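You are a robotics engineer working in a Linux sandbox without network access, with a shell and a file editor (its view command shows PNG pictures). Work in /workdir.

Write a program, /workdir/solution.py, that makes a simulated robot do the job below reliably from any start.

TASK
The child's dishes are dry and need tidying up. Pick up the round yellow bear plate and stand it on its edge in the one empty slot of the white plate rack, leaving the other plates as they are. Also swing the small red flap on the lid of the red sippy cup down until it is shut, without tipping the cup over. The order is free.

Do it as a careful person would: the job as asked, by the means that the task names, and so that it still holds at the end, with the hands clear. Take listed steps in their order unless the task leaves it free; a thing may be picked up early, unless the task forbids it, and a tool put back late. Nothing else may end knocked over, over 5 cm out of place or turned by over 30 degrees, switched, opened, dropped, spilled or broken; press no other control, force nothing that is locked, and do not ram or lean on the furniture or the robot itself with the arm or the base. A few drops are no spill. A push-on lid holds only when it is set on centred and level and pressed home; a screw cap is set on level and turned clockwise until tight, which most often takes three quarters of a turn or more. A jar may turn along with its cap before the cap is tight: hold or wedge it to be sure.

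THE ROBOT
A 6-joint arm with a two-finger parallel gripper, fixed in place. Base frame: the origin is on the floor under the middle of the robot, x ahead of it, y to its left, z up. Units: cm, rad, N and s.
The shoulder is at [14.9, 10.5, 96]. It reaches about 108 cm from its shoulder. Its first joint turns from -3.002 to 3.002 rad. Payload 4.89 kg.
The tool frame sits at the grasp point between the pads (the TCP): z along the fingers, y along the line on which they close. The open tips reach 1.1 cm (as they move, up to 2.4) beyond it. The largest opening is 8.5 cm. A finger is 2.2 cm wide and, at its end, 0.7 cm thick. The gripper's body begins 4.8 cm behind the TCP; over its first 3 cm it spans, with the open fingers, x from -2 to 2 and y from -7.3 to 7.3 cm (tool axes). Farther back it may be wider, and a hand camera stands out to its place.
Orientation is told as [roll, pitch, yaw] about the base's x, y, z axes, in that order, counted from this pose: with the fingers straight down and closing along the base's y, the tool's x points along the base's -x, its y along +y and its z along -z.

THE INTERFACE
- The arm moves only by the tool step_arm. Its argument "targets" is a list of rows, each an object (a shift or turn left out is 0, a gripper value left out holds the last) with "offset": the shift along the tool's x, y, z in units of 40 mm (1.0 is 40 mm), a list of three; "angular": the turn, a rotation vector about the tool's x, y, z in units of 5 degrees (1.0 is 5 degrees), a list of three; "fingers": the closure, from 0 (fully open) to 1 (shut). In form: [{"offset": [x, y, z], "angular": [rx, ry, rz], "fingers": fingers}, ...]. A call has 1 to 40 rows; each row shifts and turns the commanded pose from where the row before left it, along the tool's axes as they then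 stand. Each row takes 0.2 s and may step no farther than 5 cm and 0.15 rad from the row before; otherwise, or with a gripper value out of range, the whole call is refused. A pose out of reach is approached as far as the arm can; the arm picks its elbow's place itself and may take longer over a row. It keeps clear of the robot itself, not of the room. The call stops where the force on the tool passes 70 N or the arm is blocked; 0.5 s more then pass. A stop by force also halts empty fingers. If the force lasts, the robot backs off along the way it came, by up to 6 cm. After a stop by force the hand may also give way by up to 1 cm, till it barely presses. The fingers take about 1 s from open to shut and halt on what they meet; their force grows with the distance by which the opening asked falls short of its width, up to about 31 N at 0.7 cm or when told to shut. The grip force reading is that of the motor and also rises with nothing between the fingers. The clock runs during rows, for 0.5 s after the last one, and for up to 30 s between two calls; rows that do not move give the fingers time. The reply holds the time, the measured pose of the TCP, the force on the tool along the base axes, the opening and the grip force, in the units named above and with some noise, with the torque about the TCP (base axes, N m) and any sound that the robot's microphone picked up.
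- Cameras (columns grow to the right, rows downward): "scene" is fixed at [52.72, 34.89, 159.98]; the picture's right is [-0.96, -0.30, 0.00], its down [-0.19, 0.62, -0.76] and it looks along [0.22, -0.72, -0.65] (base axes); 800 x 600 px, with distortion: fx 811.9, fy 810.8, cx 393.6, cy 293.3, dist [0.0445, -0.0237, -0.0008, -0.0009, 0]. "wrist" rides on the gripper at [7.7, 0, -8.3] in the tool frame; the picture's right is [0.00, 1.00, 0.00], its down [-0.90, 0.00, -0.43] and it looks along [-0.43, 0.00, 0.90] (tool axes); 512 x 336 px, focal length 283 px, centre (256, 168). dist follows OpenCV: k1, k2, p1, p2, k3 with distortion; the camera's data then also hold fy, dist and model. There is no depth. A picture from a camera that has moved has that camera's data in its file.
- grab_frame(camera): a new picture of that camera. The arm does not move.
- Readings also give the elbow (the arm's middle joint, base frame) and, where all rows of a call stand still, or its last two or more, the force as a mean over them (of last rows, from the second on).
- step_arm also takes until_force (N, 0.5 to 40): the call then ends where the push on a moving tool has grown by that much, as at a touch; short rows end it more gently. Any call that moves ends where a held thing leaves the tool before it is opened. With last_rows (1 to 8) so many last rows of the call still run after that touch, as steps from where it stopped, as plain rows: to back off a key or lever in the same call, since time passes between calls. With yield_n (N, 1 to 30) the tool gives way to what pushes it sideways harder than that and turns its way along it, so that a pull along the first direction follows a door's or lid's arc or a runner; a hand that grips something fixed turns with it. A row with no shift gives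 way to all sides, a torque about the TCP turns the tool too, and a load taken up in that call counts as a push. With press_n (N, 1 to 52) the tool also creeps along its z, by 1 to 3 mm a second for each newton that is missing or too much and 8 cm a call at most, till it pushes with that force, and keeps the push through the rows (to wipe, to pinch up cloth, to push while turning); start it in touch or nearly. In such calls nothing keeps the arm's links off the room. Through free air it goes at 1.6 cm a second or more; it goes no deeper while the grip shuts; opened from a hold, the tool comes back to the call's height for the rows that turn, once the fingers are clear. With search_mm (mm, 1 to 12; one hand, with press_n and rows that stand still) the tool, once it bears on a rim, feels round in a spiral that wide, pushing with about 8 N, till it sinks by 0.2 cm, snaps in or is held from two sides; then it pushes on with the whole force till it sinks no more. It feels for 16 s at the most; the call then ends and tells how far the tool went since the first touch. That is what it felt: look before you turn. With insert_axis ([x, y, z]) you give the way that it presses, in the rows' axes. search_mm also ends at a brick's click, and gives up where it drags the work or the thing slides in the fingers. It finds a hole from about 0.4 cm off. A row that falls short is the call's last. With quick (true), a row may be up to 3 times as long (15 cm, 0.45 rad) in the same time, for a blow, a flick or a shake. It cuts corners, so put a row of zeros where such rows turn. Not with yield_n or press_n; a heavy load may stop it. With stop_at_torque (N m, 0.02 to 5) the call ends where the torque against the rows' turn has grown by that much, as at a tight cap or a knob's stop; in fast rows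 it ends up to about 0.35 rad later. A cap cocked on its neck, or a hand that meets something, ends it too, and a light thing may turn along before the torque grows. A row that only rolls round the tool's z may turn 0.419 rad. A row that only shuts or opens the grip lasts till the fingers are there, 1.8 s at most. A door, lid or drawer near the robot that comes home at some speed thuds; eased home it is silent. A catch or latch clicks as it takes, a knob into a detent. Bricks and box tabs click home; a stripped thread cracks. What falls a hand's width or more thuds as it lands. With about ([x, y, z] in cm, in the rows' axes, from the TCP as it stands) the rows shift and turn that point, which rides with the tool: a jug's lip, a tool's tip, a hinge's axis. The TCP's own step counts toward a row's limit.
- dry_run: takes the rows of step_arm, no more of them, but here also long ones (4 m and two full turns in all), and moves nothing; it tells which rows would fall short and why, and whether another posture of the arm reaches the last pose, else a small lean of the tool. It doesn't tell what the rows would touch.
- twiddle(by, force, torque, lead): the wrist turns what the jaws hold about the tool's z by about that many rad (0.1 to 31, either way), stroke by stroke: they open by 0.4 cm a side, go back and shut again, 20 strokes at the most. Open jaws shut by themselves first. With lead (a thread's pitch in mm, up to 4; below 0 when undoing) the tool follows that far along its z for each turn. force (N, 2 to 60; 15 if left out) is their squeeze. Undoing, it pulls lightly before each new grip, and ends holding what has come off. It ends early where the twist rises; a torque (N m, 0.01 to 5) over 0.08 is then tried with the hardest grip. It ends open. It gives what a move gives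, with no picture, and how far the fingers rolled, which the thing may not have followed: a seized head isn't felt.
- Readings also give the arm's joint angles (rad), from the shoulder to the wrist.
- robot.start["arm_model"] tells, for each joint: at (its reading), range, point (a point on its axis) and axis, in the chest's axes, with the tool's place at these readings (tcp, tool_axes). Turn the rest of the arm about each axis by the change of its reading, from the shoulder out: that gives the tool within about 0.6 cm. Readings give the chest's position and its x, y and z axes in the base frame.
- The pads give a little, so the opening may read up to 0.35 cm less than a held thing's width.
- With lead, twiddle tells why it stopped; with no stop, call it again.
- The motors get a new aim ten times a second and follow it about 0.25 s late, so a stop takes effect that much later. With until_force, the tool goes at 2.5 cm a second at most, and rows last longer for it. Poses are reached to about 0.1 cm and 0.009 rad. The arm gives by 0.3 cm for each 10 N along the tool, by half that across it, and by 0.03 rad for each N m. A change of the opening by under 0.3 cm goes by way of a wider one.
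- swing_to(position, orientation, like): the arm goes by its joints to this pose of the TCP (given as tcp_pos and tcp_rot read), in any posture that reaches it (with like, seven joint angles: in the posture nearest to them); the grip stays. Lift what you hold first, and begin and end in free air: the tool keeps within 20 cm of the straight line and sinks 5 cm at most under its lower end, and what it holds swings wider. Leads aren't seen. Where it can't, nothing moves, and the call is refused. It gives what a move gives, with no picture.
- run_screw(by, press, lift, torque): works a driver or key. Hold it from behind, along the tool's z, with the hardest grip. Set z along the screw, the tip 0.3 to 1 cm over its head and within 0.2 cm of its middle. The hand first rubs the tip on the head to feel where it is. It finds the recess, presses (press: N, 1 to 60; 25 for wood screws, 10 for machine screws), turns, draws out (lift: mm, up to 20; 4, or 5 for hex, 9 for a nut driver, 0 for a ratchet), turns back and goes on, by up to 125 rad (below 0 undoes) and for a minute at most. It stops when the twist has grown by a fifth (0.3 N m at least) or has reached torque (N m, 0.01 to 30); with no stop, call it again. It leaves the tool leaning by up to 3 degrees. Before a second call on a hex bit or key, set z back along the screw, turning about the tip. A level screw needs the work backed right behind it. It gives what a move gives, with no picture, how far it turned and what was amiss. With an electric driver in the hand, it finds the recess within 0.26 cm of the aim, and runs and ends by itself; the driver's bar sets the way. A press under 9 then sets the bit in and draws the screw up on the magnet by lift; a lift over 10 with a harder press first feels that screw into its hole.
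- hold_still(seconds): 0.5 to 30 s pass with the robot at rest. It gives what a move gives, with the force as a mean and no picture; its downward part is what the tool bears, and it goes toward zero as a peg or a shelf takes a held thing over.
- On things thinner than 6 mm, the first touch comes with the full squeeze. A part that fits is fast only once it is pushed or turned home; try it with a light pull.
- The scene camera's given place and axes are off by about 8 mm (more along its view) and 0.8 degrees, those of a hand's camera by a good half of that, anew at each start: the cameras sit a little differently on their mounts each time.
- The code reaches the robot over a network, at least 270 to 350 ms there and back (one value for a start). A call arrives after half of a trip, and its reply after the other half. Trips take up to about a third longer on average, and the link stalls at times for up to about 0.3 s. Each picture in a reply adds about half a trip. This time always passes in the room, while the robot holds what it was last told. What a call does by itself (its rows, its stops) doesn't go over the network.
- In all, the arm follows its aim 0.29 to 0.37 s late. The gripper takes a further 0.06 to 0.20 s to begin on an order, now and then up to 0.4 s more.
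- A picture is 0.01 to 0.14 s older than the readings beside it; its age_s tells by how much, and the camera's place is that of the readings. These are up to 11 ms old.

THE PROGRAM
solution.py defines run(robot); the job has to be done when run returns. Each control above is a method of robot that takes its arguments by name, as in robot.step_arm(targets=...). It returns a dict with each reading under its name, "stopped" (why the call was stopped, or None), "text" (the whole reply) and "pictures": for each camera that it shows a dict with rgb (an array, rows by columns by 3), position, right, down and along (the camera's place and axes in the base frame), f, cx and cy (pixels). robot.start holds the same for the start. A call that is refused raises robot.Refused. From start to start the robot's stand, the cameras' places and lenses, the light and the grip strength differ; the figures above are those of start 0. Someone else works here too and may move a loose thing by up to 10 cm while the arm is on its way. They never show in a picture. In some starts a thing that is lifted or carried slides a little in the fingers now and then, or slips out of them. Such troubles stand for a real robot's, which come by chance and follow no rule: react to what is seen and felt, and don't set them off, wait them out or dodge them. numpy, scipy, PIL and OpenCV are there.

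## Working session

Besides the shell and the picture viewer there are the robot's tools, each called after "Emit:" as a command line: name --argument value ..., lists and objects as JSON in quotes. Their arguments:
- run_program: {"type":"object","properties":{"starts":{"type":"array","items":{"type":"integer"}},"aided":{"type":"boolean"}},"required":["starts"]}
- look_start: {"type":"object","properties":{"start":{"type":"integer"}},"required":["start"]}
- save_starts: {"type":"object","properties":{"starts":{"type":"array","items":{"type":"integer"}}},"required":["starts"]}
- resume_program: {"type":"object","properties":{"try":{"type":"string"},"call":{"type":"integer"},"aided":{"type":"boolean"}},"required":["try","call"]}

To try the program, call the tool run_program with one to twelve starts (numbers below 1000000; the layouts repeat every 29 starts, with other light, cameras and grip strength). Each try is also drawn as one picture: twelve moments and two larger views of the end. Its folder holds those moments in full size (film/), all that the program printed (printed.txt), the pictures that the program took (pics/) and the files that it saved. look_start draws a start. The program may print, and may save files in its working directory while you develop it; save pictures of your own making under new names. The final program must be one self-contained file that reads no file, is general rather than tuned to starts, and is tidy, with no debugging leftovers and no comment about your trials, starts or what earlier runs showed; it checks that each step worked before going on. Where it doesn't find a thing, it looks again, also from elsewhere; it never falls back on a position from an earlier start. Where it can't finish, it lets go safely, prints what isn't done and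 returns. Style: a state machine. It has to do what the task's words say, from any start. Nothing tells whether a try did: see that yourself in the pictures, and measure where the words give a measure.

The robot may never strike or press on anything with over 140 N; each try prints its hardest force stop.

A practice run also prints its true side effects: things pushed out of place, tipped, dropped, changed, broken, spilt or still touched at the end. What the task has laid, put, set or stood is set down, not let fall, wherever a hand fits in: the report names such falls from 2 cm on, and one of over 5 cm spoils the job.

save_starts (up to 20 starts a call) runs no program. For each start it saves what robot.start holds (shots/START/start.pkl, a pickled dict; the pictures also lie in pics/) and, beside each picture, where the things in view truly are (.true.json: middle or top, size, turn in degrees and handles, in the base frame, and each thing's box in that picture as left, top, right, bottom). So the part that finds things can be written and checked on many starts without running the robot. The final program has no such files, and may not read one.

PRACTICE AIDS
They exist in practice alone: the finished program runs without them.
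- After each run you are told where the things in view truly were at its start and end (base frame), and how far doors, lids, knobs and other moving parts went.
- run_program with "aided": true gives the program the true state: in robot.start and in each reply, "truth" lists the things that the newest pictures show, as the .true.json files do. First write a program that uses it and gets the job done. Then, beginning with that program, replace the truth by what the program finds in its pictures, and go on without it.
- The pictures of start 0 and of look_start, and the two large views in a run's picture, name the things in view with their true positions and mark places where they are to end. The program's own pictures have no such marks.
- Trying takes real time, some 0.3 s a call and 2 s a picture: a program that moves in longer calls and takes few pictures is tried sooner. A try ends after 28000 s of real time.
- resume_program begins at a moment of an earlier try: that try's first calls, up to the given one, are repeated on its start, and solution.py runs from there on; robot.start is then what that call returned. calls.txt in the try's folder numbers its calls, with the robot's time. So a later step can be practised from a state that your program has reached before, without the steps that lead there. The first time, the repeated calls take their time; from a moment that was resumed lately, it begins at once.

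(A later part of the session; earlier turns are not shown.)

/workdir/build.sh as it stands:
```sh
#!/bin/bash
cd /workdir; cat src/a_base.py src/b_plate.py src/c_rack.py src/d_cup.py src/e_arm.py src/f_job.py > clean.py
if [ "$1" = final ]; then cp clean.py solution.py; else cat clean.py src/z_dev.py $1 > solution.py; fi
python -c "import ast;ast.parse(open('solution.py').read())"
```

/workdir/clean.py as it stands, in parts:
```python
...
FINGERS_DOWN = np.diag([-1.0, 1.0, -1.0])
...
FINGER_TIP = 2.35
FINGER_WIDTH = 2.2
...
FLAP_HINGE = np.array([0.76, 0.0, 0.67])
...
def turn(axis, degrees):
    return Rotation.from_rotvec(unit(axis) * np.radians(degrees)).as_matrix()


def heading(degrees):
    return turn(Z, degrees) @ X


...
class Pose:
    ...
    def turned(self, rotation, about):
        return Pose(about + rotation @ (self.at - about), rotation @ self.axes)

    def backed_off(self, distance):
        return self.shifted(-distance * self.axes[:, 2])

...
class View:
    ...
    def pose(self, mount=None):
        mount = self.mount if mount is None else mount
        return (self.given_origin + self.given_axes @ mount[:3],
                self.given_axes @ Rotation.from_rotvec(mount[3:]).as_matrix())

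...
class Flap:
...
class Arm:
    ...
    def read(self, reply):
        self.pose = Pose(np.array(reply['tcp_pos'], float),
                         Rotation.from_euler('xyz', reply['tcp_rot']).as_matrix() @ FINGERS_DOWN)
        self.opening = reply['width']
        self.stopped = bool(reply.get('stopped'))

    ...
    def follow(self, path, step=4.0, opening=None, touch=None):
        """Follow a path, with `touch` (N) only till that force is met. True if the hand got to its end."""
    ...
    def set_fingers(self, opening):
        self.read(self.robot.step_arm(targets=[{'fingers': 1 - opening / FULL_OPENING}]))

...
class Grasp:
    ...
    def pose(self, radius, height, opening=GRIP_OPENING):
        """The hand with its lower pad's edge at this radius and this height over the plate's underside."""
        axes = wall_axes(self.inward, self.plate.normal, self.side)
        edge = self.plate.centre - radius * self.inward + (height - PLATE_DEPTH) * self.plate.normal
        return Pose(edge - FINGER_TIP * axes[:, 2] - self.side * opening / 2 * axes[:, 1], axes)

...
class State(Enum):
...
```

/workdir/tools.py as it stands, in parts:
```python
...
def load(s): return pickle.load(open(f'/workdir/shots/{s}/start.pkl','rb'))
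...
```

View /workdir/tmp/v1.png

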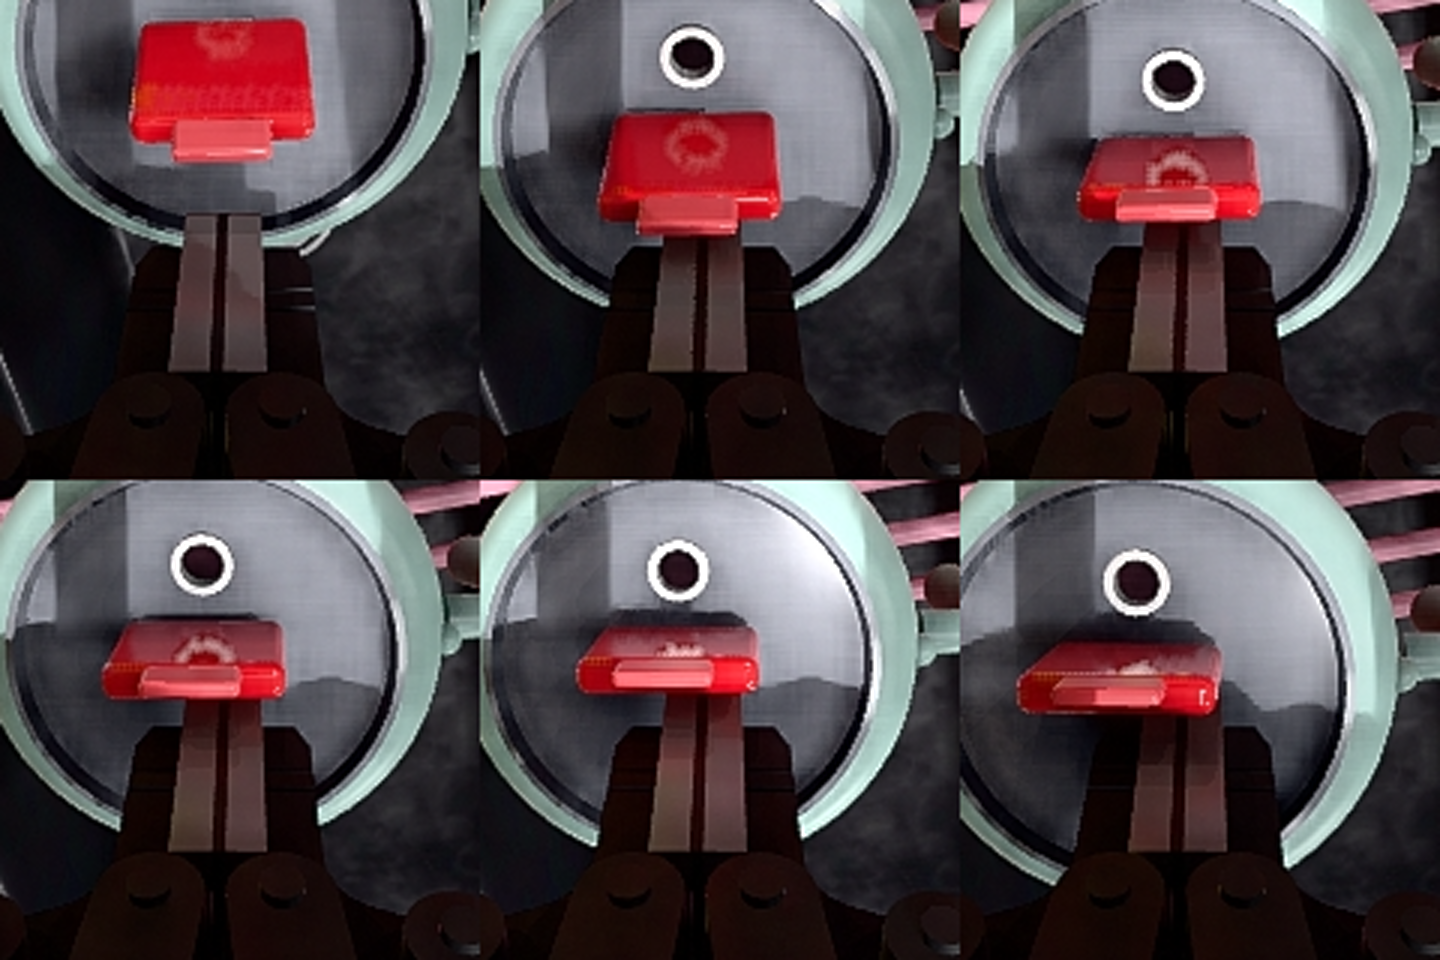

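```bash
cd /workdir; python - <<'E'
import pickle
L=pickle.load(open('runs/025_start66/log.pkl','rb'))
for s,r in L:
    T={t['name']:t for t in r.get('truth',[])}
    if 'pictures' in r and 'sippy cup flap' in T and 'tcp_pos' not in r:
        l=T.get('sippy cup lid',{}); print(T['sippy cup flap']['now'],T['sippy cup flap']['centre'],l.get('centre'),l.get('tilt'))
print([t for s,r in L for t in r.get('truth',[]) if 'sippy' in t['name']][:3])
E
```

```text
110.1 [77.5, 7.9, 100.1] [77.5, 8.1, 95.1] 0
98.7 [77.5, 7.4, 100.2] [77.5, 7.8, 95.1] 2
89.0 [77.4, 6.4, 100.2] [77.5, 7.4, 95.2] 6
89.0 [77.4, 5.7, 100.2] [77.5, 7.0, 95.3] 9
88.9 [77.4, 5.3, 100.2] [77.5, 6.8, 95.3] 11
88.8 [77.4, 4.8, 100.2] [77.5, 6.5, 95.4] 14
88.6 [77.5, 4.9, 100.2] [77.5, 6.5, 95.4] 13
88.5 [77.4, 4.6, 100.2] [77.5, 6.4, 95.4] 15
88.5 [77.5, 4.5, 100.2] [77.6, 6.3, 95.4] 15
88.5 [77.5, 4.3, 100.2] [77.6, 6.2, 95.4] 16
88.4 [77.6, 4.3, 100.2] [77.6, 6.2, 95.4] 16
88.4 [77.6, 4.3, 100.2] [77.6, 6.2, 95.4] 16
88.3 [77.6, 4.5, 100.2] [77.6, 6.3, 95.4] 15
82.3 [77.4, 5.3, 100.2] [77.5, 6.8, 95.3] 11
81.8 [77.4, 7.4, 100.2] [77.5, 8.0, 95.1] 0
[{'name': 'sippy cup flap', 'centre': [77.5, 7.9, 100.1], 'handles': [[77.6, 8.3, 101.5]], 'moves': 'turns', 'axis': [-0.99, 0.16, 0.0], 'pivot': [77.4, 7.5, 99.2], 'now': 110.1, 'shut_open': [0.0, 120.0]}, {'name': 'sippy cup lid', 'centre': [77.5, 8.1, 95.1], 'size': [14.0, 8.8, 7.3], 'yaw': -9.0, 'tilt': 0, 'foot_top_z': [91.5, 98.7]}, {'name': 'red sippy cup', 'centre': [77.5, 8.1, 93.2], 'size': [7.9, 7.7, 8.8], 'yaw': -9.0, 'tilt': 0, 'foot_top_z': [88.8, 97.6]}]
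```

```bash
cd /workdir; sed -n '/^SHUT_FLAP/,+4p' runs/022_start61/moves.txt | cut -c1-100; grep -e '-> SHUT_FLAP' runs/022_start61/moves.txt | sed -e 's/.*cup/cup/'; cat > x4.py <<'E'

import os
def prepare(job):
    arm = job.arm
    top, yaw = CUPS[os.getcwd().split('start')[-1]]
    flap = Flap(np.array(top) + turn(Z, yaw) @ FLAP_HINGE, yaw, 110)
    def angle(tag):
        T = {t['name']: t for t in job.robot.grab_frame(camera='wrist')['truth']}
        if 'sippy cup flap' not in T or 'sippy cup lid' not in T: T.update({t['name']: t for t in job.robot.grab_frame(camera='scene')['truth']})
        tip = (arm.pose.at + FINGER_TIP * arm.pose.axes[:, 2] - flap.hinge) @ turn(Z, flap.yaw)
        last = [r for s, r in job.robot.log if 'contact_force' in r][-1]
        print(tag, 'tip', tip, 'angle', T.get('sippy cup flap', {}).get('now'), 'tilt', T.get('sippy cup lid', {}).get('tilt'), T.get('sippy cup lid', {}).get('centre'), last.get('heard') or '', arm.stopped or '', file=out)
    out = open('exp.txt', 'w', buffering=1)
    def old():
        axes = turn(Z, (flap.yaw + 90) % 180 - 90) @ FINGERS_DOWN
        base = flap.hinge - FINGER_TIP * axes[:, 2]
        P = lambda a, h: Pose(base + a * heading(flap.yaw) + h * Z, axes)
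        arm.follow([P(-3.4, 1.25)], step=0.5, touch=3); angle('behind')
        for a in (-1.5, -1, -0.5, 0.2, 0.7, 1.15): arm.follow([P(a, 1.2)], step=0.5, touch=3); angle('sweep')
        for t in (0.2, 0.4, 0.6, 1.0): arm.follow([P(1.15 + 0.3 * t, 1.2 - 1.7 * t)], step=0.2, touch=6); angle('press')
        for h in (1, 4): arm.follow([P(1.4, h)], step=2); angle('lift')
        return State.FINISH
    def new():
        frame = turn(Z, flap.yaw)
        axes = frame @ turn(Y, LEAN) @ turn(Z, 180 * (np.cos(np.radians(flap.yaw)) < 0)) @ FINGERS_DOWN
        edge = FINGER_TIP * axes[:, 2] + FINGER_WIDTH / 2 * frame @ turn(Y, LEAN) @ X
        P = lambda a, h: Pose(flap.hinge + frame @ [a, 0, h] - edge, axes)
        arm.follow([P(-3, 6)], step=1); 
        arm.follow([P(-3, ARC[0][1])], step=0.5, touch=3); angle('behind')
        for a, h in ARC: arm.follow([P(a, h)], step=0.3, touch=6); angle('arc %.1f %.1f' % (a, h))
        for h in (1, 4): arm.follow([P(a, h)], step=2); angle('lift')
        return State.FINISH
    job.survey = {'old': old, 'new': new}[MODE]; job.finish = lambda: None
E
cat > tmp/t.py <<'E'

CUPS = {'66': ([77.48, 8.09, 98.81], 259.2), '61': ([76.8, -2.62, 98.8], 184)}
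MODE = 'old'
E
cat x4.py tmp/t.py > tmp/x.py; ./build.sh tmp/x.py
```

```text
SHUT_FLAP
   48 dry every row is in reach
   49 8  [79.38, -2.23, 108.46] F [-0.6, 0.1, -0.2] w 0.0 t 106.5   
   50 pic {'camera': 'wrist'}
   51 11 3 [79.41, -2.62, 103.05] F [0.3, 0.6, 0.4] w 0.0 t 110.1   
cup (array([76.77, -2.66, 98.84]), 92, np.float64(0.9)) flap [184.34 112.53] grasp (-6, 1, 6)
```

Emit:
resume_program --try "022_start61" --call 49 --aided true

```text
start 61: the program ran to its end; ended at 132 s after 26 calls; force stops 0; side effects: none; picture: runs/026_start61/film.png
truly, at the start (base frame, cm): yellow bear plate middle [89.0, -16.0, 89.9], turned -90.0 degrees; front plate rack slot top [74.7, -35.9, 89.7], turned -90.0 degrees; sippy cup flap middle [76.6, -2.6, 100.1], turned to 110.0 degrees (shut 0.0, open 120.0); sippy cup lid middle [76.8, -2.6, 95.1], turned -86.0 degrees; red sippy cup middle [76.8, -2.6, 93.2], turned -86.0 degrees; brown eared plate middle [79.3, -36.1, 99.0], turned -90.0 degrees; drying rack rod middle [82.3, -13.4, 88.4], turned to -0.0 degrees (shut -60.0, open 75.0); drying rack rod middle [82.3, -15.3, 88.4], turned to 0.0 degrees (shut -60.0, open 75.0); roll-up drying rack middle [82.3, -11.6, 88.4], turned -90.0 degrees; drying rack rod middle [82.3, -17.2, 88.4], turned to -0.0 degrees (shut -60.0, open 75.0); drying rack rod middle [82.3, -9.7, 88.4], turned to 0.0 degrees (shut -60.0, open 75.0); drying rack rod middle [82.3, -19.0, 88.4], turned to 0.0 degrees (shut -60.0, open 75.0); drying rack rod middle [82.3, -7.9, 88.4], turned to 0.0 degrees (shut -60.0, open 75.0); drying rack rod middle [82.3, -20.9, 88.4], turned to -0.0 degrees (shut -60.0, open 75.0); drying rack rod middle [82.3, -6.0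, 88.4], turned to -0.0 degrees (shut -60.0, open 75.0); drying rack rod middle [82.3, -22.7, 88.4], turned to 0.0 degrees (shut -60.0, open 75.0)
truly, at the end (base frame, cm): yellow bear plate middle [75.2, -35.9, 98.8], turned 90.0 degrees; front plate rack slot top [74.7, -35.9, 89.7], turned -90.0 degrees; sippy cup flap middle [75.2, -2.8, 99.3], turned to -0.0 degrees (shut 0.0, open 120.0); sippy cup lid middle [76.8, -2.6, 95.1], turned -86.0 degrees; red sippy cup middle [76.8, -2.6, 93.2], turned -86.0 degrees; drying rack rod middle [82.3, -2.3, 88.4], turned to 0.0 degrees (shut -60.0, open 75.0); drying rack rod middle [82.3, -4.2, 88.4], turned to -0.0 degrees (shut -60.0, open 75.0); drying rack rod middle [82.3, -0.4, 88.4], turned to 0.0 degrees (shut -60.0, open 75.0); drying rack rod middle [82.3, -6.0, 88.4], turned to 0.0 degrees (shut -60.0, open 75.0); drying rack rod middle [82.3, 1.4, 88.4], turned to -0.0 degrees (shut -60.0, open 75.0); drying rack rod middle [82.3, -7.9, 88.4], turned to 0.0 degrees (shut -60.0, open 75.0); drying rack rod middle [82.3, 3.3, 88.4], turned to -0.0 degrees (shut -60.0, open 75.0); drying rack rod middle [82.3, -9.7, 88.4], turned to -0.0 degrees (shut -60.0, open 75.0); drying rack rod middle [82.3, 5.1, 88.4], turned to 0.0 degrees (shut -60.0, open 75.0); roll-up drying rack middle [82.3, -11.6, 88.4], turned -90.0 degrees; drying rack rod middle [82.3, -13.4, 88.4], turned to 0.0 degrees (shut -60.0, open 75.0)
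truly, parts that move: sippy cup flap turns from 0 (shut) to 120 (open) degrees: 110 at the start, -0 to 110 on the way, -0 at the end; drying rack rod turns from -60 (shut) to 75 (open) degrees: -0 at the start, -0 to -0 on the way, 0 at the end; drying rack rod turns from -60 (shut) to 75 (open) degrees: 0 at the start, 0 to 0 on the way, 0 at the end; drying rack rod turns from -60 (shut) to 75 (open) degrees: -0 at the start, -0 to -0 on the way, -0 at the end; drying rack rod turns from -60 (shut) to 75 (open) degrees: 0 at the start, 0 to 0 on the way, -0 at the end; drying rack rod turns from -60 (shut) to 75 (open) degrees: 0 at the start, 0 to 0 on the way, 0 at the end; drying rack rod turns from -60 (shut) to 75 (open) degrees: 0 at the start, 0 to 0 on the way, 0 at the end; drying rack rod turns from -60 (shut) to 75 (open) degrees: -0 at the start, -0 to -0 on the way, -0 at the end
```

```bash
cd /workdir; d=$(ls -d runs/* | tail -1); echo $d; cat $d/exp.txt
```

```text
runs/026_start61
behind tip [-3.37  0.22  1.19] angle 110.0 tilt 0 [76.8, -2.6, 95.1]  
sweep tip [-1.4  -0.07  1.07] angle 80.3 tilt 0 [76.8, -2.6, 95.1]  
sweep tip [-1.07  0.02  1.29] angle 68.3 tilt 0 [76.8, -2.6, 95.1]  
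sweep tip [-0.4  -0.05  1.05] angle 42.4 tilt 0 [76.8, -2.6, 95.1]  
sweep tip [0.12 0.06 1.28] angle 37.5 tilt 0 [76.8, -2.6, 95.1]  
sweep tip [ 0.55 -0.05  1.17] angle 31.1 tilt 0 [76.8, -2.6, 95.1]  
sweep tip [1.21 0.02 1.24] angle 30.5 tilt 0 [76.8, -2.6, 95.1]  
press tip [1.21 0.05 0.82] angle 20.7 tilt 0 [76.8, -2.6, 95.1]  
press tip [ 1.32 -0.03  0.49] angle 10.0 tilt 0 [76.8, -2.6, 95.1]  
press tip [1.31 0.05 0.22] angle 2.1 tilt 0 [76.8, -2.6, 95.1]  
press tip [1.32 0.06 0.13] angle -0.0 tilt 0 [76.8, -2.6, 95.1] thud True
lift tip [ 1.36 -0.02  0.97] angle -0.0 tilt 0 [76.8, -2.6, 95.1]  
lift tip [1.31 0.04 3.91] angle -0.0 tilt 0 [76.8, -2.6, 95.1]  
```

```bash
cd /workdir; cat > tmp/t.py <<'E'

CUPS = {'66': ([77.48, 8.09, 98.81], 259.2), '61': ([76.8, -2.62, 98.8], 184)}
MODE = 'new'; LEAN = 15
ARC = [(-1.3, 1.75), (-0.9, 1.75), (-0.5, 1.75), (0.15, 1.65), (0.7, 1.35), (1.15, 0.9), (1.45, 0.4), (1.55, -0.5)]
E
cat x4.py tmp/t.py > tmp/x.py; ./build.sh tmp/x.py
```

```text
(no output)
```

Emit:
resume_program --try "024_start66" --call 86 --aided true

```text
start 66: the program ran to its end; ended at 216 s after 23 calls; force stops 0; side effects: sippy cup was pushed out of place; picture: runs/027_start66/film.png
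truly, at the start (base frame, cm): yellow bear plate middle [84.0, -11.0, 89.9], turned -90.0 degrees; front plate rack slot top [69.7, -30.9, 89.7], turned -90.0 degrees; sippy cup flap middle [71.6, 2.4, 100.1], turned to 110.0 degrees (shut 0.0, open 120.0); syrup pump middle [22.0, -70.1, 96.7], slid to -0.0 (shut 0.0, open 1.4)
truly, at the end (base frame, cm): yellow bear plate middle [70.1, -31.0, 98.9], turned 35.0 degrees; sippy cup flap middle [77.4, 7.4, 100.2], turned to 81.4 degrees (shut 0.0, open 120.0); sippy cup lid middle [77.5, 8.0, 95.1], turned -10.0 degrees; red sippy cup middle [77.5, 8.0, 93.2], turned -10.0 degrees; tap lever middle [89.3, 12.9, 97.3], turned to 0.0 degrees (shut 0.0, open 28.0); drying rack rod middle [77.3, 6.4, 88.4], turned to 0.0 degrees (shut -60.0, open 75.0); drying rack rod middle [77.3, 4.6, 88.4], turned to -0.0 degrees (shut -60.0, open 75.0); drying rack rod middle [77.3, 8.3, 88.4], turned to 0.0 degrees (shut -60.0, open 75.0); drying rack rod middle [77.3, 2.7, 88.4], turned to 0.0 degrees (shut -60.0, open 75.0); drying rack rod middle [77.3, 10.1, 88.4], turned to -0.0 degrees (shut -60.0, open 75.0); drying rack rod middle [77.3, 0.9, 88.4], turned to 0.0 degrees (shut -60.0, open 75.0); drying rack rod middle [77.3, -1.0, 88.4], turned to -0.0 degrees (shut -60.0, open 75.0); tap temperature knob middle [91.3, 11.3, 93.7], turned to 35.0 degrees (shut -10.0, open 80.0); drying rack rod middle [77.3, -2.9, 88.4], turned to 0.0 degrees (shut -60.0, open 75.0); tap spout middle [88.5, 19.1, 116.5], turned to 0.0 degrees (shut -35.0, open 75.0); drying rack rod middle [77.3, -4.7, 88.4], turned to -0.0 degrees (shut -60.0, open 75.0)
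truly, parts that move: sippy cup flap turns from 0 (shut) to 120 (open) degrees: 110 at the start, 81.4 to 110.1 on the way, 81.4 at the end; syrup pump slides from 0 (shut) to 14 (open) mm: -0 at the start, -0 to -0 on the way, -0 at the end; tap spout turns from -35 (shut) to 75 (open) degrees: 0 at the start, 0 to 0 on the way, 0 at the end; tap lever turns from 0 (shut) to 28 (open) degrees: 0 at the start, 0 to 0 on the way, 0 at the end; tap temperature knob turns from -10 (shut) to 80 (open) degrees: 35 at the start, 35 to 35 on the way, 35 at the end; drying rack rod turns from -60 (shut) to 75 (open) degrees: -0 at the start, -0 to -0 on the way, -0 at the end; drying rack rod turns from -60 (shut) to 75 (open) degrees: 0 at the start, 0 to 0 on the way, 0 at the end; drying rack rod turns from -60 (shut) to 75 (open) degrees: -0 at the start, -0 to 0.1 on the way, 0 at the end
```

```bash
cd /workdir; d=$(ls -d runs/* | tail -1); echo $d; cat $d/exp.txt
```

```text
runs/027_start66
behind tip [-4.08 -0.01  2.  ] angle 110.1 tilt 0 [77.5, 8.1, 95.1]  
arc -1.3 1.8 tip [-2.42 -0.01  1.96] angle 110.1 tilt 0 [77.5, 8.1, 95.1]  
arc -0.9 1.8 tip [-1.9   0.    2.06] angle 99.3 tilt 0 [77.5, 8.1, 95.1]  
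arc -0.5 1.8 tip [-1.55  0.02  2.05] angle 96.7 tilt 1 [77.5, 7.9, 95.1]  
arc 0.1 1.6 tip [-0.92  0.05  2.11] angle 102.4 tilt 5 [77.4, 7.5, 95.2]  
arc 0.7 1.4 tip [-0.42 -0.03  1.45] angle 108.7 tilt 9 [77.5, 7.0, 95.3]  
arc 1.1 0.9 tip [0.12 0.03 1.19] angle 106.6 tilt 12 [77.5, 6.7, 95.3]  
arc 1.4 0.4 tip [ 0.36 -0.09  0.68] angle 96.3 tilt 12 [77.5, 6.7, 95.3]  
arc 1.6 -0.5 tip [ 0.46 -0.06 -0.26] angle 86.4 tilt 12 [77.5, 6.7, 95.3]  
lift tip [0.55 0.08 1.28] angle 85.0 tilt 10 [77.5, 6.9, 95.3]  
lift tip [0.56 0.04 4.26] angle 81.4 tilt 0 [77.5, 8.0, 95.1]  
```

```bash
cd /workdir; python - <<'E'
s=open('x4.py').read()
s=s.replace("    job.survey = {'old': old, 'new': new}[MODE]","""    def fork():
        frame = turn(Z, flap.yaw); H = flap.hinge + frame @ [-0.16, 0, -0.2]
        axes = turn(Z, flap.yaw % 180 - 90 + (90 if flap.yaw % 180 < 90 else -90)) @ FINGERS_DOWN
        P = lambda a, h: Pose(H + frame @ [a, 0, h + FINGER_TIP], axes)
        arm.follow([P(-0.17, 6)], step=1, opening=4.0)
        arm.follow([P(-0.17, 1.2)], step=0.5, touch=3); angle('astride')
        for o in (2.0, 1.2, 0.6): arm.set_fingers(o); angle('close %.2f' % arm.opening)
        p = P(-0.17, 1.2)
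        for l in (12, 24, 36): arm.follow([p.turned(turn(frame @ Y, l - 6), H), p.turned(turn(frame @ Y, l), H)], touch=4); angle('lean %d' % l)
        arm.follow([arm.pose.backed_off(3)], step=0.5); angle('out')
        arm.follow([P(0.8, 4)], step=1, opening=0.0)
        for th in (65, 55, 40, 25, 10, 0):
            c = turn(Y, -th) @ [2.3, 0, 0.3]
            arm.follow([P(c[0], c[2] + 0.3 * np.sin(np.radians(th)))], step=0.3, touch=6); angle('arc %d' % th)
        arm.follow([P(2.3, -0.4)], step=0.2, touch=6); angle('press')
        for h in (1, 4): arm.follow([P(2.3, h)], step=2); angle('lift')
        return State.FINISH
    job.survey = {'old': old, 'new': new, 'fork': fork}[MODE]""")
open('x4.py','w').write(s)
E
sed -i "s/MODE = 'new'/MODE = 'fork'/" tmp/t.py; cat x4.py tmp/t.py > tmp/x.py; ./build.sh tmp/x.py
```

```text
(no output)
```

Emit:
resume_program --try "024_start66" --call 86 --aided true

```text
start 66: the program ran to its end; ended at 235 s after 36 calls; force stops 0; side effects: sippy cup was pushed out of place; sippy flap is still touched; picture: runs/028_start66/film.png
truly, at the start (base frame, cm): yellow bear plate middle [84.0, -11.0, 89.9], turned -90.0 degrees; front plate rack slot top [69.7, -30.9, 89.7], turned -90.0 degrees; sippy cup flap middle [71.6, 2.4, 100.1], turned to 110.0 degrees (shut 0.0, open 120.0); syrup pump middle [22.0, -70.1, 96.7], slid to -0.0 (shut 0.0, open 1.4)
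truly, at the end (base frame, cm): yellow bear plate middle [70.1, -31.0, 98.9], turned 35.0 degrees; sippy cup flap middle [76.9, 5.3, 102.9], turned to 119.4 degrees (shut 0.0, open 120.0); sippy cup lid middle [76.8, 4.9, 98.1], turned -11.0 degrees; red sippy cup middle [76.7, 4.7, 96.2], turned -11.0 degrees; tap lever middle [89.3, 12.9, 97.3], turned to 0.0 degrees (shut 0.0, open 28.0); drying rack rod middle [77.3, 4.6, 88.4], turned to 0.0 degrees (shut -60.0, open 75.0); drying rack rod middle [77.3, 6.4, 88.4], turned to -0.1 degrees (shut -60.0, open 75.0); drying rack rod middle [77.3, 2.7, 88.4], turned to 0.0 degrees (shut -60.0, open 75.0); drying rack rod middle [77.3, 8.3, 88.4], turned to 0.1 degrees (shut -60.0, open 75.0); drying rack rod middle [77.3, 0.9, 88.4], turned to 0.0 degrees (shut -60.0, open 75.0); drying rack rod middle [77.3, 10.1, 88.4], turned to -0.2 degrees (shut -60.0, open 75.0); drying rack rod middle [77.3, -1.0, 88.4], turned to -0.0 degrees (shut -60.0, open 75.0); drying rack rod middle [77.3, -2.9, 88.4], turned to -0.0 degrees (shut -60.0, open 75.0); tap temperature knob middle [91.3, 11.3, 93.7], turned to 35.0 degrees (shut -10.0, open 80.0); drying rack rod middle [77.3, -4.7, 88.4], turned to 0.0 degrees (shut -60.0, open 75.0); roll-up drying rack middle [77.3, -6.6, 88.4], turned -90.0 degrees
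truly, parts that move: sippy cup flap turns from 0 (shut) to 120 (open) degrees: 110 at the start, 74 to 120 on the way, 119.4 at the end; syrup pump slides from 0 (shut) to 14 (open) mm: -0 at the start, -0 to -0 on the way, -0 at the end; tap spout turns from -35 (shut) to 75 (open) degrees: 0 at the start, 0 to 0 on the way, 0 at the end; tap lever turns from 0 (shut) to 28 (open) degrees: 0 at the start, 0 to 0 on the way, 0 at the end; tap temperature knob turns from -10 (shut) to 80 (open) degrees: 35 at the start, 35 to 35 on the way, 35 at the end; drying rack rod turns from -60 (shut) to 75 (open) degrees: -0 at the start, -0.3 to 0.1 on the way, -0.2 at the end; drying rack rod turns from -60 (shut) to 75 (open) degrees: 0 at the start, -0.1 to 0.2 on the way, 0.1 at the end; drying rack rod turns from -60 (shut) to 75 (open) degrees: -0 at the start, -0.1 to -0 on the way, -0.1 at the end
```

```bash
cd /workdir; d=$(ls -d runs/* | tail -1); echo $d; cat $d/exp.txt
```

```text
runs/028_start66
astride tip [-0.33 -0.    0.99] angle 110.1 tilt 0 [77.5, 8.1, 95.1]  
close 2.72 tip [-0.32 -0.01  1.01] angle 110.2 tilt 0 [77.5, 8.1, 95.1]  
close 2.72 tip [-0.32 -0.01  1.01] angle 110.2 tilt 0 [77.5, 8.1, 95.1]  
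close 2.72 tip [-0.32 -0.01  1.01] angle 110.2 tilt 0 [77.5, 8.1, 95.1]  
lean 12 tip [-0.04 -0.    1.01] angle 98.4 tilt 0 [77.5, 8.1, 95.1]  
lean 24 tip [0.09 0.1  1.  ] angle 87.4 tilt 1 [77.6, 8.2, 95.1]  True
lean 36 tip [0.25 0.05 0.96] angle 80.8 tilt 1 [77.6, 8.1, 95.1]  True
out tip [ 1.68 -0.05  3.5 ] angle 74.0 tilt 7 [77.1, 6.2, 97.6]  
arc 65 tip [0.62 0.12 2.3 ] angle 102.2 tilt 9 [77.3, 6.5, 96.3]  
arc 55 tip [0.82 0.03 2.06] angle 102.4 tilt 8 [77.2, 6.3, 96.1]  
arc 40 tip [ 1.48 -0.    1.8 ] angle 102.6 tilt 8 [77.0, 5.7, 95.8]  
arc 25 tip [ 1.87 -0.02  1.3 ] angle 104.0 tilt 7 [77.0, 5.4, 95.3]  
arc 10 tip [ 1.92 -0.02  0.92] angle 120.0 tilt 5 [76.9, 5.2, 95.2]  True
arc 0 tip [1.84 0.02 0.9 ] angle 119.7 tilt 5 [77.0, 5.2, 95.2]  True
press tip [ 1.87 -0.01  0.89] angle 120.0 tilt 5 [76.9, 5.2, 95.2]  True
lift tip [2.05 0.02 0.92] angle 120.0 tilt 4 [76.9, 5.1, 95.2]  
lift tip [ 2.25 -0.08  3.76] angle 119.4 tilt 5 [76.8, 4.9, 98.1]  
```

```bash
cd /workdir && ls && cat build.sh && wc -l src/*.py && cat src/a_base.py src/b_plate.py
```

```text
ba.py
build.sh
cal0.py
clean.py
data.py
e1.py
e2.py
e3.py
e4.py
e5.py
e6.py
e7.py
kin.py
lib.py
mk.sh
moves.txt
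pics
runs
shots
sm.py
solution.py
src
src_v1
start0
tmp
tools.py
tv.py
x1.py
x2.py
x3.py
x4.py
#!/bin/bash
cd /workdir; cat src/a_base.py src/b_plate.py src/c_rack.py src/d_cup.py src/e_arm.py src/f_job.py > clean.py
if [ "$1" = final ]; then cp clean.py solution.py; else cat clean.py src/z_dev.py $1 > solution.py; fi
python -c "import ast;ast.parse(open('solution.py').read())"
  271 src/a_base.py
  102 src/b_plate.py
   88 src/c_rack.py
  102 src/d_cup.py
  174 src/e_arm.py
  390 src/f_job.py
   42 src/z_dev.py
 1169 total
"""Stand the yellow bear plate in the rack's empty slot and shut the sippy cup's flap.

Lengths are in cm, forces in N, and angles in degrees unless a name says otherwise.
"""
from collections import Counter
from dataclasses import dataclass, replace
from enum import Enum, auto
from itertools import product

import cv2
import numpy as np
from scipy.interpolate import CubicSpline
from scipy.ndimage import gaussian_filter1d, map_coordinates
from scipy.optimize import least_squares
from scipy.spatial import ConvexHull, cKDTree
from scipy.spatial.transform import Rotation

X, Y, Z = np.eye(3)

# The robot. What belongs to the hand is given in the tool's axes.
SHOULDER = np.array([14.9, 10.5, 96.0])
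ARM_REACH = 108.0
REACH_POINTING_DOWN = 72.0
FINGERS_DOWN = np.diag([-1.0, 1.0, -1.0])
FULL_OPENING = 8.5
FINGER_TIP = 2.35
FINGER_WIDTH = 2.2
CAMERA_PLACE = np.array([7.7, 0.0, -8.3])
CAMERA_AXES = np.array([[0.0, 1.0, 0.0], [-0.903, 0.0, -0.429], [-0.429, 0.0, 0.903]]).T
HAND_BALLS = np.array([  # x, y, z, radius
    (0, -1.5, 1, 1.3), (0, 1.5, 1, 1.3), (0, -2.5, -2.3, 2), (0, 2.5, -2.3, 2), (0, -4.2, -6.3, 2), (0, 4.2, -6.3, 2),
    (0, 0, -9, 3.8), (0, 0, -14, 3.8), (0, 0, -19, 4.5), (0, 0, -24, 6), (-3.8, 0, -10, 2), (7.4, 0, -9.7, 2.4)])

# The plate: a flat floor with a straight wall that rises to the rim.
PLATE_RADIUS = 9.43
PLATE_FOOT_RADIUS = 7.3
PLATE_DEPTH = 2.1
PLATE_WALL_SLOPE = 42.0

# The rack: M-shaped wires; half of one as (sideways, height over the counter).
WIRE_SHAPE = [(0, 8.4), (1.2, 8.6), (2.1, 9.2), (2.65, 10.2), (2.85, 11.5), (2.9, 13), (3.2, 14.3),
              (4.3, 14.85), (5.2, 14.5), (6.2, 13.7), (7.0, 12.4), (7.4, 11), (7.5, 9)]
WIRE_PITCH = 4.3
WIRE_WIDTH = 0.55
RACK_SLOTS = 5
SEAT_HEIGHT = 11.1  # of the middle of a plate that stands in a slot
RISE_OVER_SLOT = 14.5  # from there, to be clear of the wires
RISE_IN_SLOT = 2.0  # from there, to be clear of the rack's frame
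ROOM_TO_TURN = 19.5  # from the slot's middle sideways, for a plate to turn clear of the others

# The cup, from the middle of the grey disc on its lid, with x the way in which the flap shuts.
CUP_HEIGHT = 9.9
CUP_RADIUS = 4.4
CUP_HANDLE_REACH = 7.0
CUP_HANDLE_SHAPE = [(5.4, 2.2), (6.0, 2.5), (6.5, 3.0), (6.6, 4.0), (6.6, 5.0)]  # outward, downward
LID_DISC_RADIUS = 3.35
FLAP_HINGE = np.array([0.76, 0.0, 0.67])
FLAP_BOXES = [((-0.27, 2.08), (-1.3, 1.3), (0.0, 0.35)), ((2.08, 2.6), (-0.7, 0.7), (0.0, 0.08))]
FLAP_SHUT_ANGLE = 8.0

# The grip on the plate's wall.
GRIP_OPENING = 3.2
TIP_ON_GROUND = 0.45  # height of the lower pad's edge when its finger touches the ground
MAX_SLIDE = 0.7  # in the fingers, beyond which a plate is taken anew while its edge is still down
CARRY_TILT = 90.0 - PLATE_WALL_SLOPE  # of the plate when the fingers point straight down

MAX_VISITS = 6  # of any one state


# ---------------------------------------------------------------- geometry

def unit(vector):
    return np.asarray(vector, float) / np.linalg.norm(vector)


def turn(axis, degrees):
    return Rotation.from_rotvec(unit(axis) * np.radians(degrees)).as_matrix()


def heading(degrees):
    return turn(Z, degrees) @ X


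def bearing(vector):
    return np.degrees(np.arctan2(vector[1], vector[0]))


def angle_between(a, b):
    return np.degrees(np.arccos(np.clip(unit(a) @ unit(b), -1, 1)))


def plane_axes(normal):
    first = unit(np.cross(normal, np.eye(3)[np.argmin(np.abs(normal))]))
    return first, np.cross(normal, first)


def circle(centre, normal, radius, count):
    first, second = plane_axes(normal)
    angles = np.linspace(0, 2 * np.pi, count, endpoint=False)[:, None]
    return centre + radius * (np.cos(angles) * first + np.sin(angles) * second)


def ease(share, begin=0.0, end=1.0):
    """How far a move has come that starts and stops gently between two shares of the time."""
    return (1 - np.cos(np.pi * np.clip((share - begin) / (end - begin), 0, 1))) / 2


def moments(count):
    return np.linspace(0, 1, count + 1)[1:]


def within_reach(point):
    return np.linalg.norm(point - SHOULDER) < ARM_REACH + 10


@dataclass
class Pose:
    at: np.ndarray
    axes: np.ndarray

    def shifted(self, shift):
        return Pose(self.at + shift, self.axes)

    def turned(self, rotation, about):
        return Pose(about + rotation @ (self.at - about), rotation @ self.axes)

    def backed_off(self, distance):
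        return self.shifted(-distance * self.axes[:, 2])

    def rotation_to(self, other):
        return Rotation.from_matrix(self.axes.T @ other.axes).as_rotvec()

    def distance_to(self, other):
        """How far the hand has to move, its turning included."""
        return np.linalg.norm(other.at - self.at) + 20 * np.linalg.norm(self.rotation_to(other))

    def toward(self, other, share):
        return Pose(self.at + share * (other.at - self.at),
                    self.axes @ Rotation.from_rotvec(share * self.rotation_to(other)).as_matrix())

    def gently_to(self, other):
        return [self.toward(other, ease(t)) for t in moments(2 + int(self.distance_to(other) / 2))]


# ---------------------------------------------------------------- pictures

def grey_gain(picture):
    """The gain for each colour that makes a picture's bright greys neutral."""
    pixels = np.float32(picture['rgb'][::3, ::3]).reshape(-1, 3)
    gain = np.ones(3, np.float32)
    for tolerance in (0.3, 0.15, 0.08):
        scaled = pixels * gain
        top = scaled.max(1)
        grey = (pixels.max(1) < 248) & (top > 110) & (top - scaled.min(1) < tolerance * top)
        if grey.sum() > 200:
            gain = np.median(pixels[grey].mean(1, keepdims=True) / pixels[grey], axis=0)
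    return gain


class View:
    """A picture as maps of colour, with its camera.

    `mount` is the camera's error on its mount: a shift and a rotation vector in its own axes.
    """

    def __init__(self, picture, gain, mount):
        self.mount = mount
        self.given_origin = np.array(picture['position'], float)
        axes = np.column_stack([picture['right'], picture['down'], picture['along']])
        self.given_axes = Rotation.from_matrix(axes).as_matrix()
        self.focal = np.array([picture['f'], picture.get('fy', picture['f'])])
        self.centre = np.array([picture['cx'], picture['cy']])
        rgb = np.float32(picture['rgb'])
        if picture.get('dist') is not None:
            lens = np.vstack([np.column_stack([np.diag(self.focal), self.centre]), Z])
            rgb = cv2.undistort(rgb, lens, np.array(picture['dist'], float))
        headroom = np.clip((255 - rgb.max(2, keepdims=True)) / 12, 0, 1)
        rgb = cv2.GaussianBlur(rgb * (1 + headroom * (gain - 1)), (0, 0), 0.7)
        red, green, blue = cv2.split(rgb)
        self.size = np.array(red.shape[::-1])
        self.light = rgb.max(2) + 15
        self.pale = rgb.min(2) + 15
        self.yellow = (green - blue - 0.75 * np.maximum(red - green, 0)) / self.light
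        self.orange = np.minimum(red - green, green - blue) / self.light
        self.red = (red - green - np.abs(green - blue)) / self.light
        self.mint = np.clip(np.minimum(green - (red + blue) / 2, green - red) / self.light / 0.04, 0, 1)
        self.warm = np.clip(np.minimum(red - blue, 3 * (green - blue)) / self.light, 0, 0.5)

    def pose(self, mount=None):
        mount = self.mount if mount is None else mount
        return (self.given_origin + self.given_axes @ mount[:3],
                self.given_axes @ Rotation.from_rotvec(mount[3:]).as_matrix())

    def project(self, points, mount=None):
        origin, axes = self.pose(mount)
        local = (points - origin) @ axes
        return local[..., :2] / np.maximum(local[..., 2:], 1e-3) * self.focal + self.centre

    def pixels_per_cm(self, points):
        origin, axes = self.pose()
        return self.focal[0] / np.maximum((points - origin) @ axes[:, 2], 1e-3)

    def apart(self, point, other):
        """How far two points lie from each other across the line of sight."""
        return np.linalg.norm(self.project(point) - self.project(other)) / self.pixels_per_cm(point)

    def at_depth(self, pixel, depth):
        origin, axes = self.pose()
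        return origin + np.multiply.outer(depth, axes @ np.append((pixel - self.centre) / self.focal, 1))

    def at_height(self, pixel, height):
        origin = self.pose()[0]
        ray = self.at_depth(pixel, 1.0) - origin
        return origin + np.multiply.outer((height - origin[2]) / min(ray[2], -1e-3), ray)

    def shows(self, pixels):
        return np.all((pixels >= 0) & (pixels <= self.size - 1), axis=-1)


def sample(image, pixels):
    return map_coordinates(image, [pixels[..., 1], pixels[..., 0]], order=1, cval=0.0)


def blobs(mask, min_area):
    """Each patch of a mask, as its middle and the mask of its pixels."""
    count, labels, stats, middles = cv2.connectedComponentsWithStats(np.uint8(mask))
    return [(middles[i], labels == i) for i in range(1, count) if stats[i, cv2.CC_STAT_AREA] >= min_area]


def fit_curve(views, curve, detect, start, prior, reaches, fit_mount=False):
    """Move a model curve onto the lines that the pictures show.

    curve(values) gives the curve's points, detect(view, points, lines) scores each pixel on the
    lines that cross the curve, prior holds how far each value may be off, and reaches how far
    to search in each round. Returns the values, the mount and the share of the curve seen.
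    """
    count = len(start)
    values = np.r_[start, views[0].mount] if fit_mount else np.array(start, float)
    expected = np.r_[start, np.zeros(6)][:len(values)]
    spread = np.r_[prior, [0.35] * 3, [0.008] * 3][:len(values)]

    def drawn(view, values):
        return view.project(curve(values[:count]), values[count:] if fit_mount else None)

    def misses(values):
        return np.concatenate([np.sum((drawn(view, values)[seen] - found) * across, axis=1)
                               for view, seen, found, across in matches])

    for reach in reaches:
        matches = []
        for view in views:
            points, pixels = curve(values[:count]), drawn(view, values)
            along = np.gradient(pixels, axis=0)
            across = along[:, ::-1] * [1, -1] / (np.linalg.norm(along, axis=1, keepdims=True) + 1e-9)
            span = np.clip(reach * np.median(view.pixels_per_cm(points)), 2.0, 60.0)
            steps = np.arange(-np.ceil(span) - 10, np.ceil(span) + 10.1, 0.5)
            score = detect(view, points, pixels[:, None] + steps[:, None] * across[:, None])
            score = np.where(np.abs(steps) <= span, score * (1 - 0.5 * (steps / span) ** 2), 0)
            best = score.argmax(1)
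            seen = (score.max(1) > 0) & view.shows(pixels)
            matches.append((view, seen, (pixels + steps[best, None] * across)[seen], across[seen]))
        if sum(match[1].sum() for match in matches) < 12:
            return values[:count], views[0].mount, 0.0

        def cost(values):
            miss = misses(values) / max(1.0, span / 6)
            return np.r_[np.sign(miss) * np.sqrt(np.log1p(miss ** 2)), 1.5 * (values - expected) / spread]

        values = least_squares(cost, values, x_scale=spread, max_nfev=15).x
    share = np.sum(np.abs(misses(values)) < 1.5) / (len(views) * len(points))
    return values[:count], values[count:] if fit_mount else views[0].mount, share


# ---------------------------------------------------------------- seeing the plate

@dataclass
class Plate:
    centre: np.ndarray  # of the rim's circle
    normal: np.ndarray  # out of the plate's face
    share: float = 0.0  # of the rim that was seen

    @property
    def tilt(self):
        return angle_between(self.normal, Z)

    @property
    def bottom(self):
        return self.outline()[:, 2].min()

    def outline(self):
        return np.vstack([circle(self.centre, self.normal, PLATE_RADIUS, 36),
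                          circle(self.centre - PLATE_DEPTH * self.normal, self.normal, PLATE_FOOT_RADIUS, 36)])

    def carried(self, old, new):
        """The plate after the hand that holds it went from one pose to another."""
        rotation = new.axes @ old.axes.T
        return Plate(new.at + rotation @ (self.centre - old.at), rotation @ self.normal, self.share)


def best_seen(things, least_share):
    return max((thing for thing in things if thing and thing.share > least_share),
               key=lambda thing: thing.share, default=None)


def rim_edge(view, points, lines):
    """Score where yellow ends, going outward."""
    middle = view.project(points.mean(0))
    outward = np.sign(np.sum((lines[:, -1] - lines[:, 0]) * (lines[:, 0] + lines[:, -1] - 2 * middle), axis=1))
    yellow = sample(view.yellow, lines)
    before, after = np.roll(yellow, 7, axis=1), np.roll(yellow, -7, axis=1)
    inner = np.where(outward[:, None] > 0, before, after)
    outer = np.where(outward[:, None] > 0, after, before)
    light = sample(view.light, lines)
    fall = -outward[:, None] * gaussian_filter1d(np.maximum(yellow, 0) * light, 2, axis=1, order=1)
    is_edge = (inner > 0.05) & (outer < 0.6 * inner) & view.shows(lines)
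    return np.where(is_edge, np.maximum(fall, 0), 0)


def fit_plate(views, guess, reach=1.5, lean=0.3):
    """Refine a guess of the plate; `lean` (rad) is how far its normal may be off."""
    first, second = plane_axes(guess.normal)
    rim = circle(np.zeros(3), guess.normal, PLATE_RADIUS, 120)

    def tipped(values):
        return Rotation.from_rotvec(values[3] * first + values[4] * second).as_matrix()

    values, _, share = fit_curve(views, lambda v: v[:3] + rim @ tipped(v).T, rim_edge,
                                 np.r_[guess.centre, 0, 0], [3 * reach] * 3 + [lean] * 2,
                                 [reach, reach / 2, 0.4, 0.25])
    return Plate(values[:3], tipped(values) @ guess.normal, share)


def find_bears(view):
    """Orange patches on yellow, each as its middle and its radius in pixels."""
    bears = []
    for threshold in (0.28, 0.22, 0.16):
        orange = cv2.morphologyEx(np.uint8(view.orange > threshold), cv2.MORPH_CLOSE, np.ones((5, 5)))
        for middle, patch in blobs(orange, 100):
            radius = np.sqrt(patch.sum() / np.pi)
            if any(np.linalg.norm(middle - other) < size and radius < 1.3 * size for other, size in bears):
                continue
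            gap = cv2.distanceTransform(np.uint8(~patch), cv2.DIST_L2, 3)
            around = (gap > 0.3 * radius) & (gap < 0.7 * radius)
            if around.any() and np.mean((view.yellow[around] > 0.05) & (view.orange[around] < threshold)) > 0.6:
                bears.append((middle, radius))
    return bears


def guess_plates(view, bear, normals):
    """The likeliest plates about a bear, among those that face one of these ways."""
    middle, radius = bear
    yellow = np.clip(view.yellow, 0, 0.12)
    places = view.at_depth(middle, view.focal[0] / radius * np.geomspace(1.5, 4.5, 45))
    guesses = []
    for normal in normals:
        if normal @ unit(view.pose()[0] - places[0]) > 0.2:
            centres = places + 0.8 * PLATE_DEPTH * normal
            inside, outside = (sample(yellow, view.project(centres[:, None] + circle(0, normal, size, 40)))
                               for size in (PLATE_RADIUS - 1, PLATE_RADIUS + 1))
            contrast = (inside - outside).mean(1)
            guesses.append((contrast.max(), Plate(centres[contrast.argmax()], normal)))
    guesses.sort(key=lambda guess: -guess[0])
    return [plate for contrast, plate in guesses[:6] if contrast > 0.03 and within_reach(plate.centre)]


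def find_plate(views, any_tilt=True):
    """Find a bear with a round yellow rim about it: lying level or, failing that, at any tilt."""
    bears = [(view, bear) for view in views for bear in find_bears(view)]
    plates = [fit_plate(views, guess, 2.0, 0.01) for view, bear in bears for guess in guess_plates(view, bear, [Z])]
    if any_tilt and not best_seen(plates, 0.85):
        normals = [turn(Z, way) @ turn(Y, tilt) @ Z for tilt in range(10, 91, 16) for way in range(0, 360, 15)]
        plates += [fit_plate(views, guess, 2.0) for view, bear in bears for guess in guess_plates(view, bear, normals)]
    return best_seen(plates, 0.55)
```

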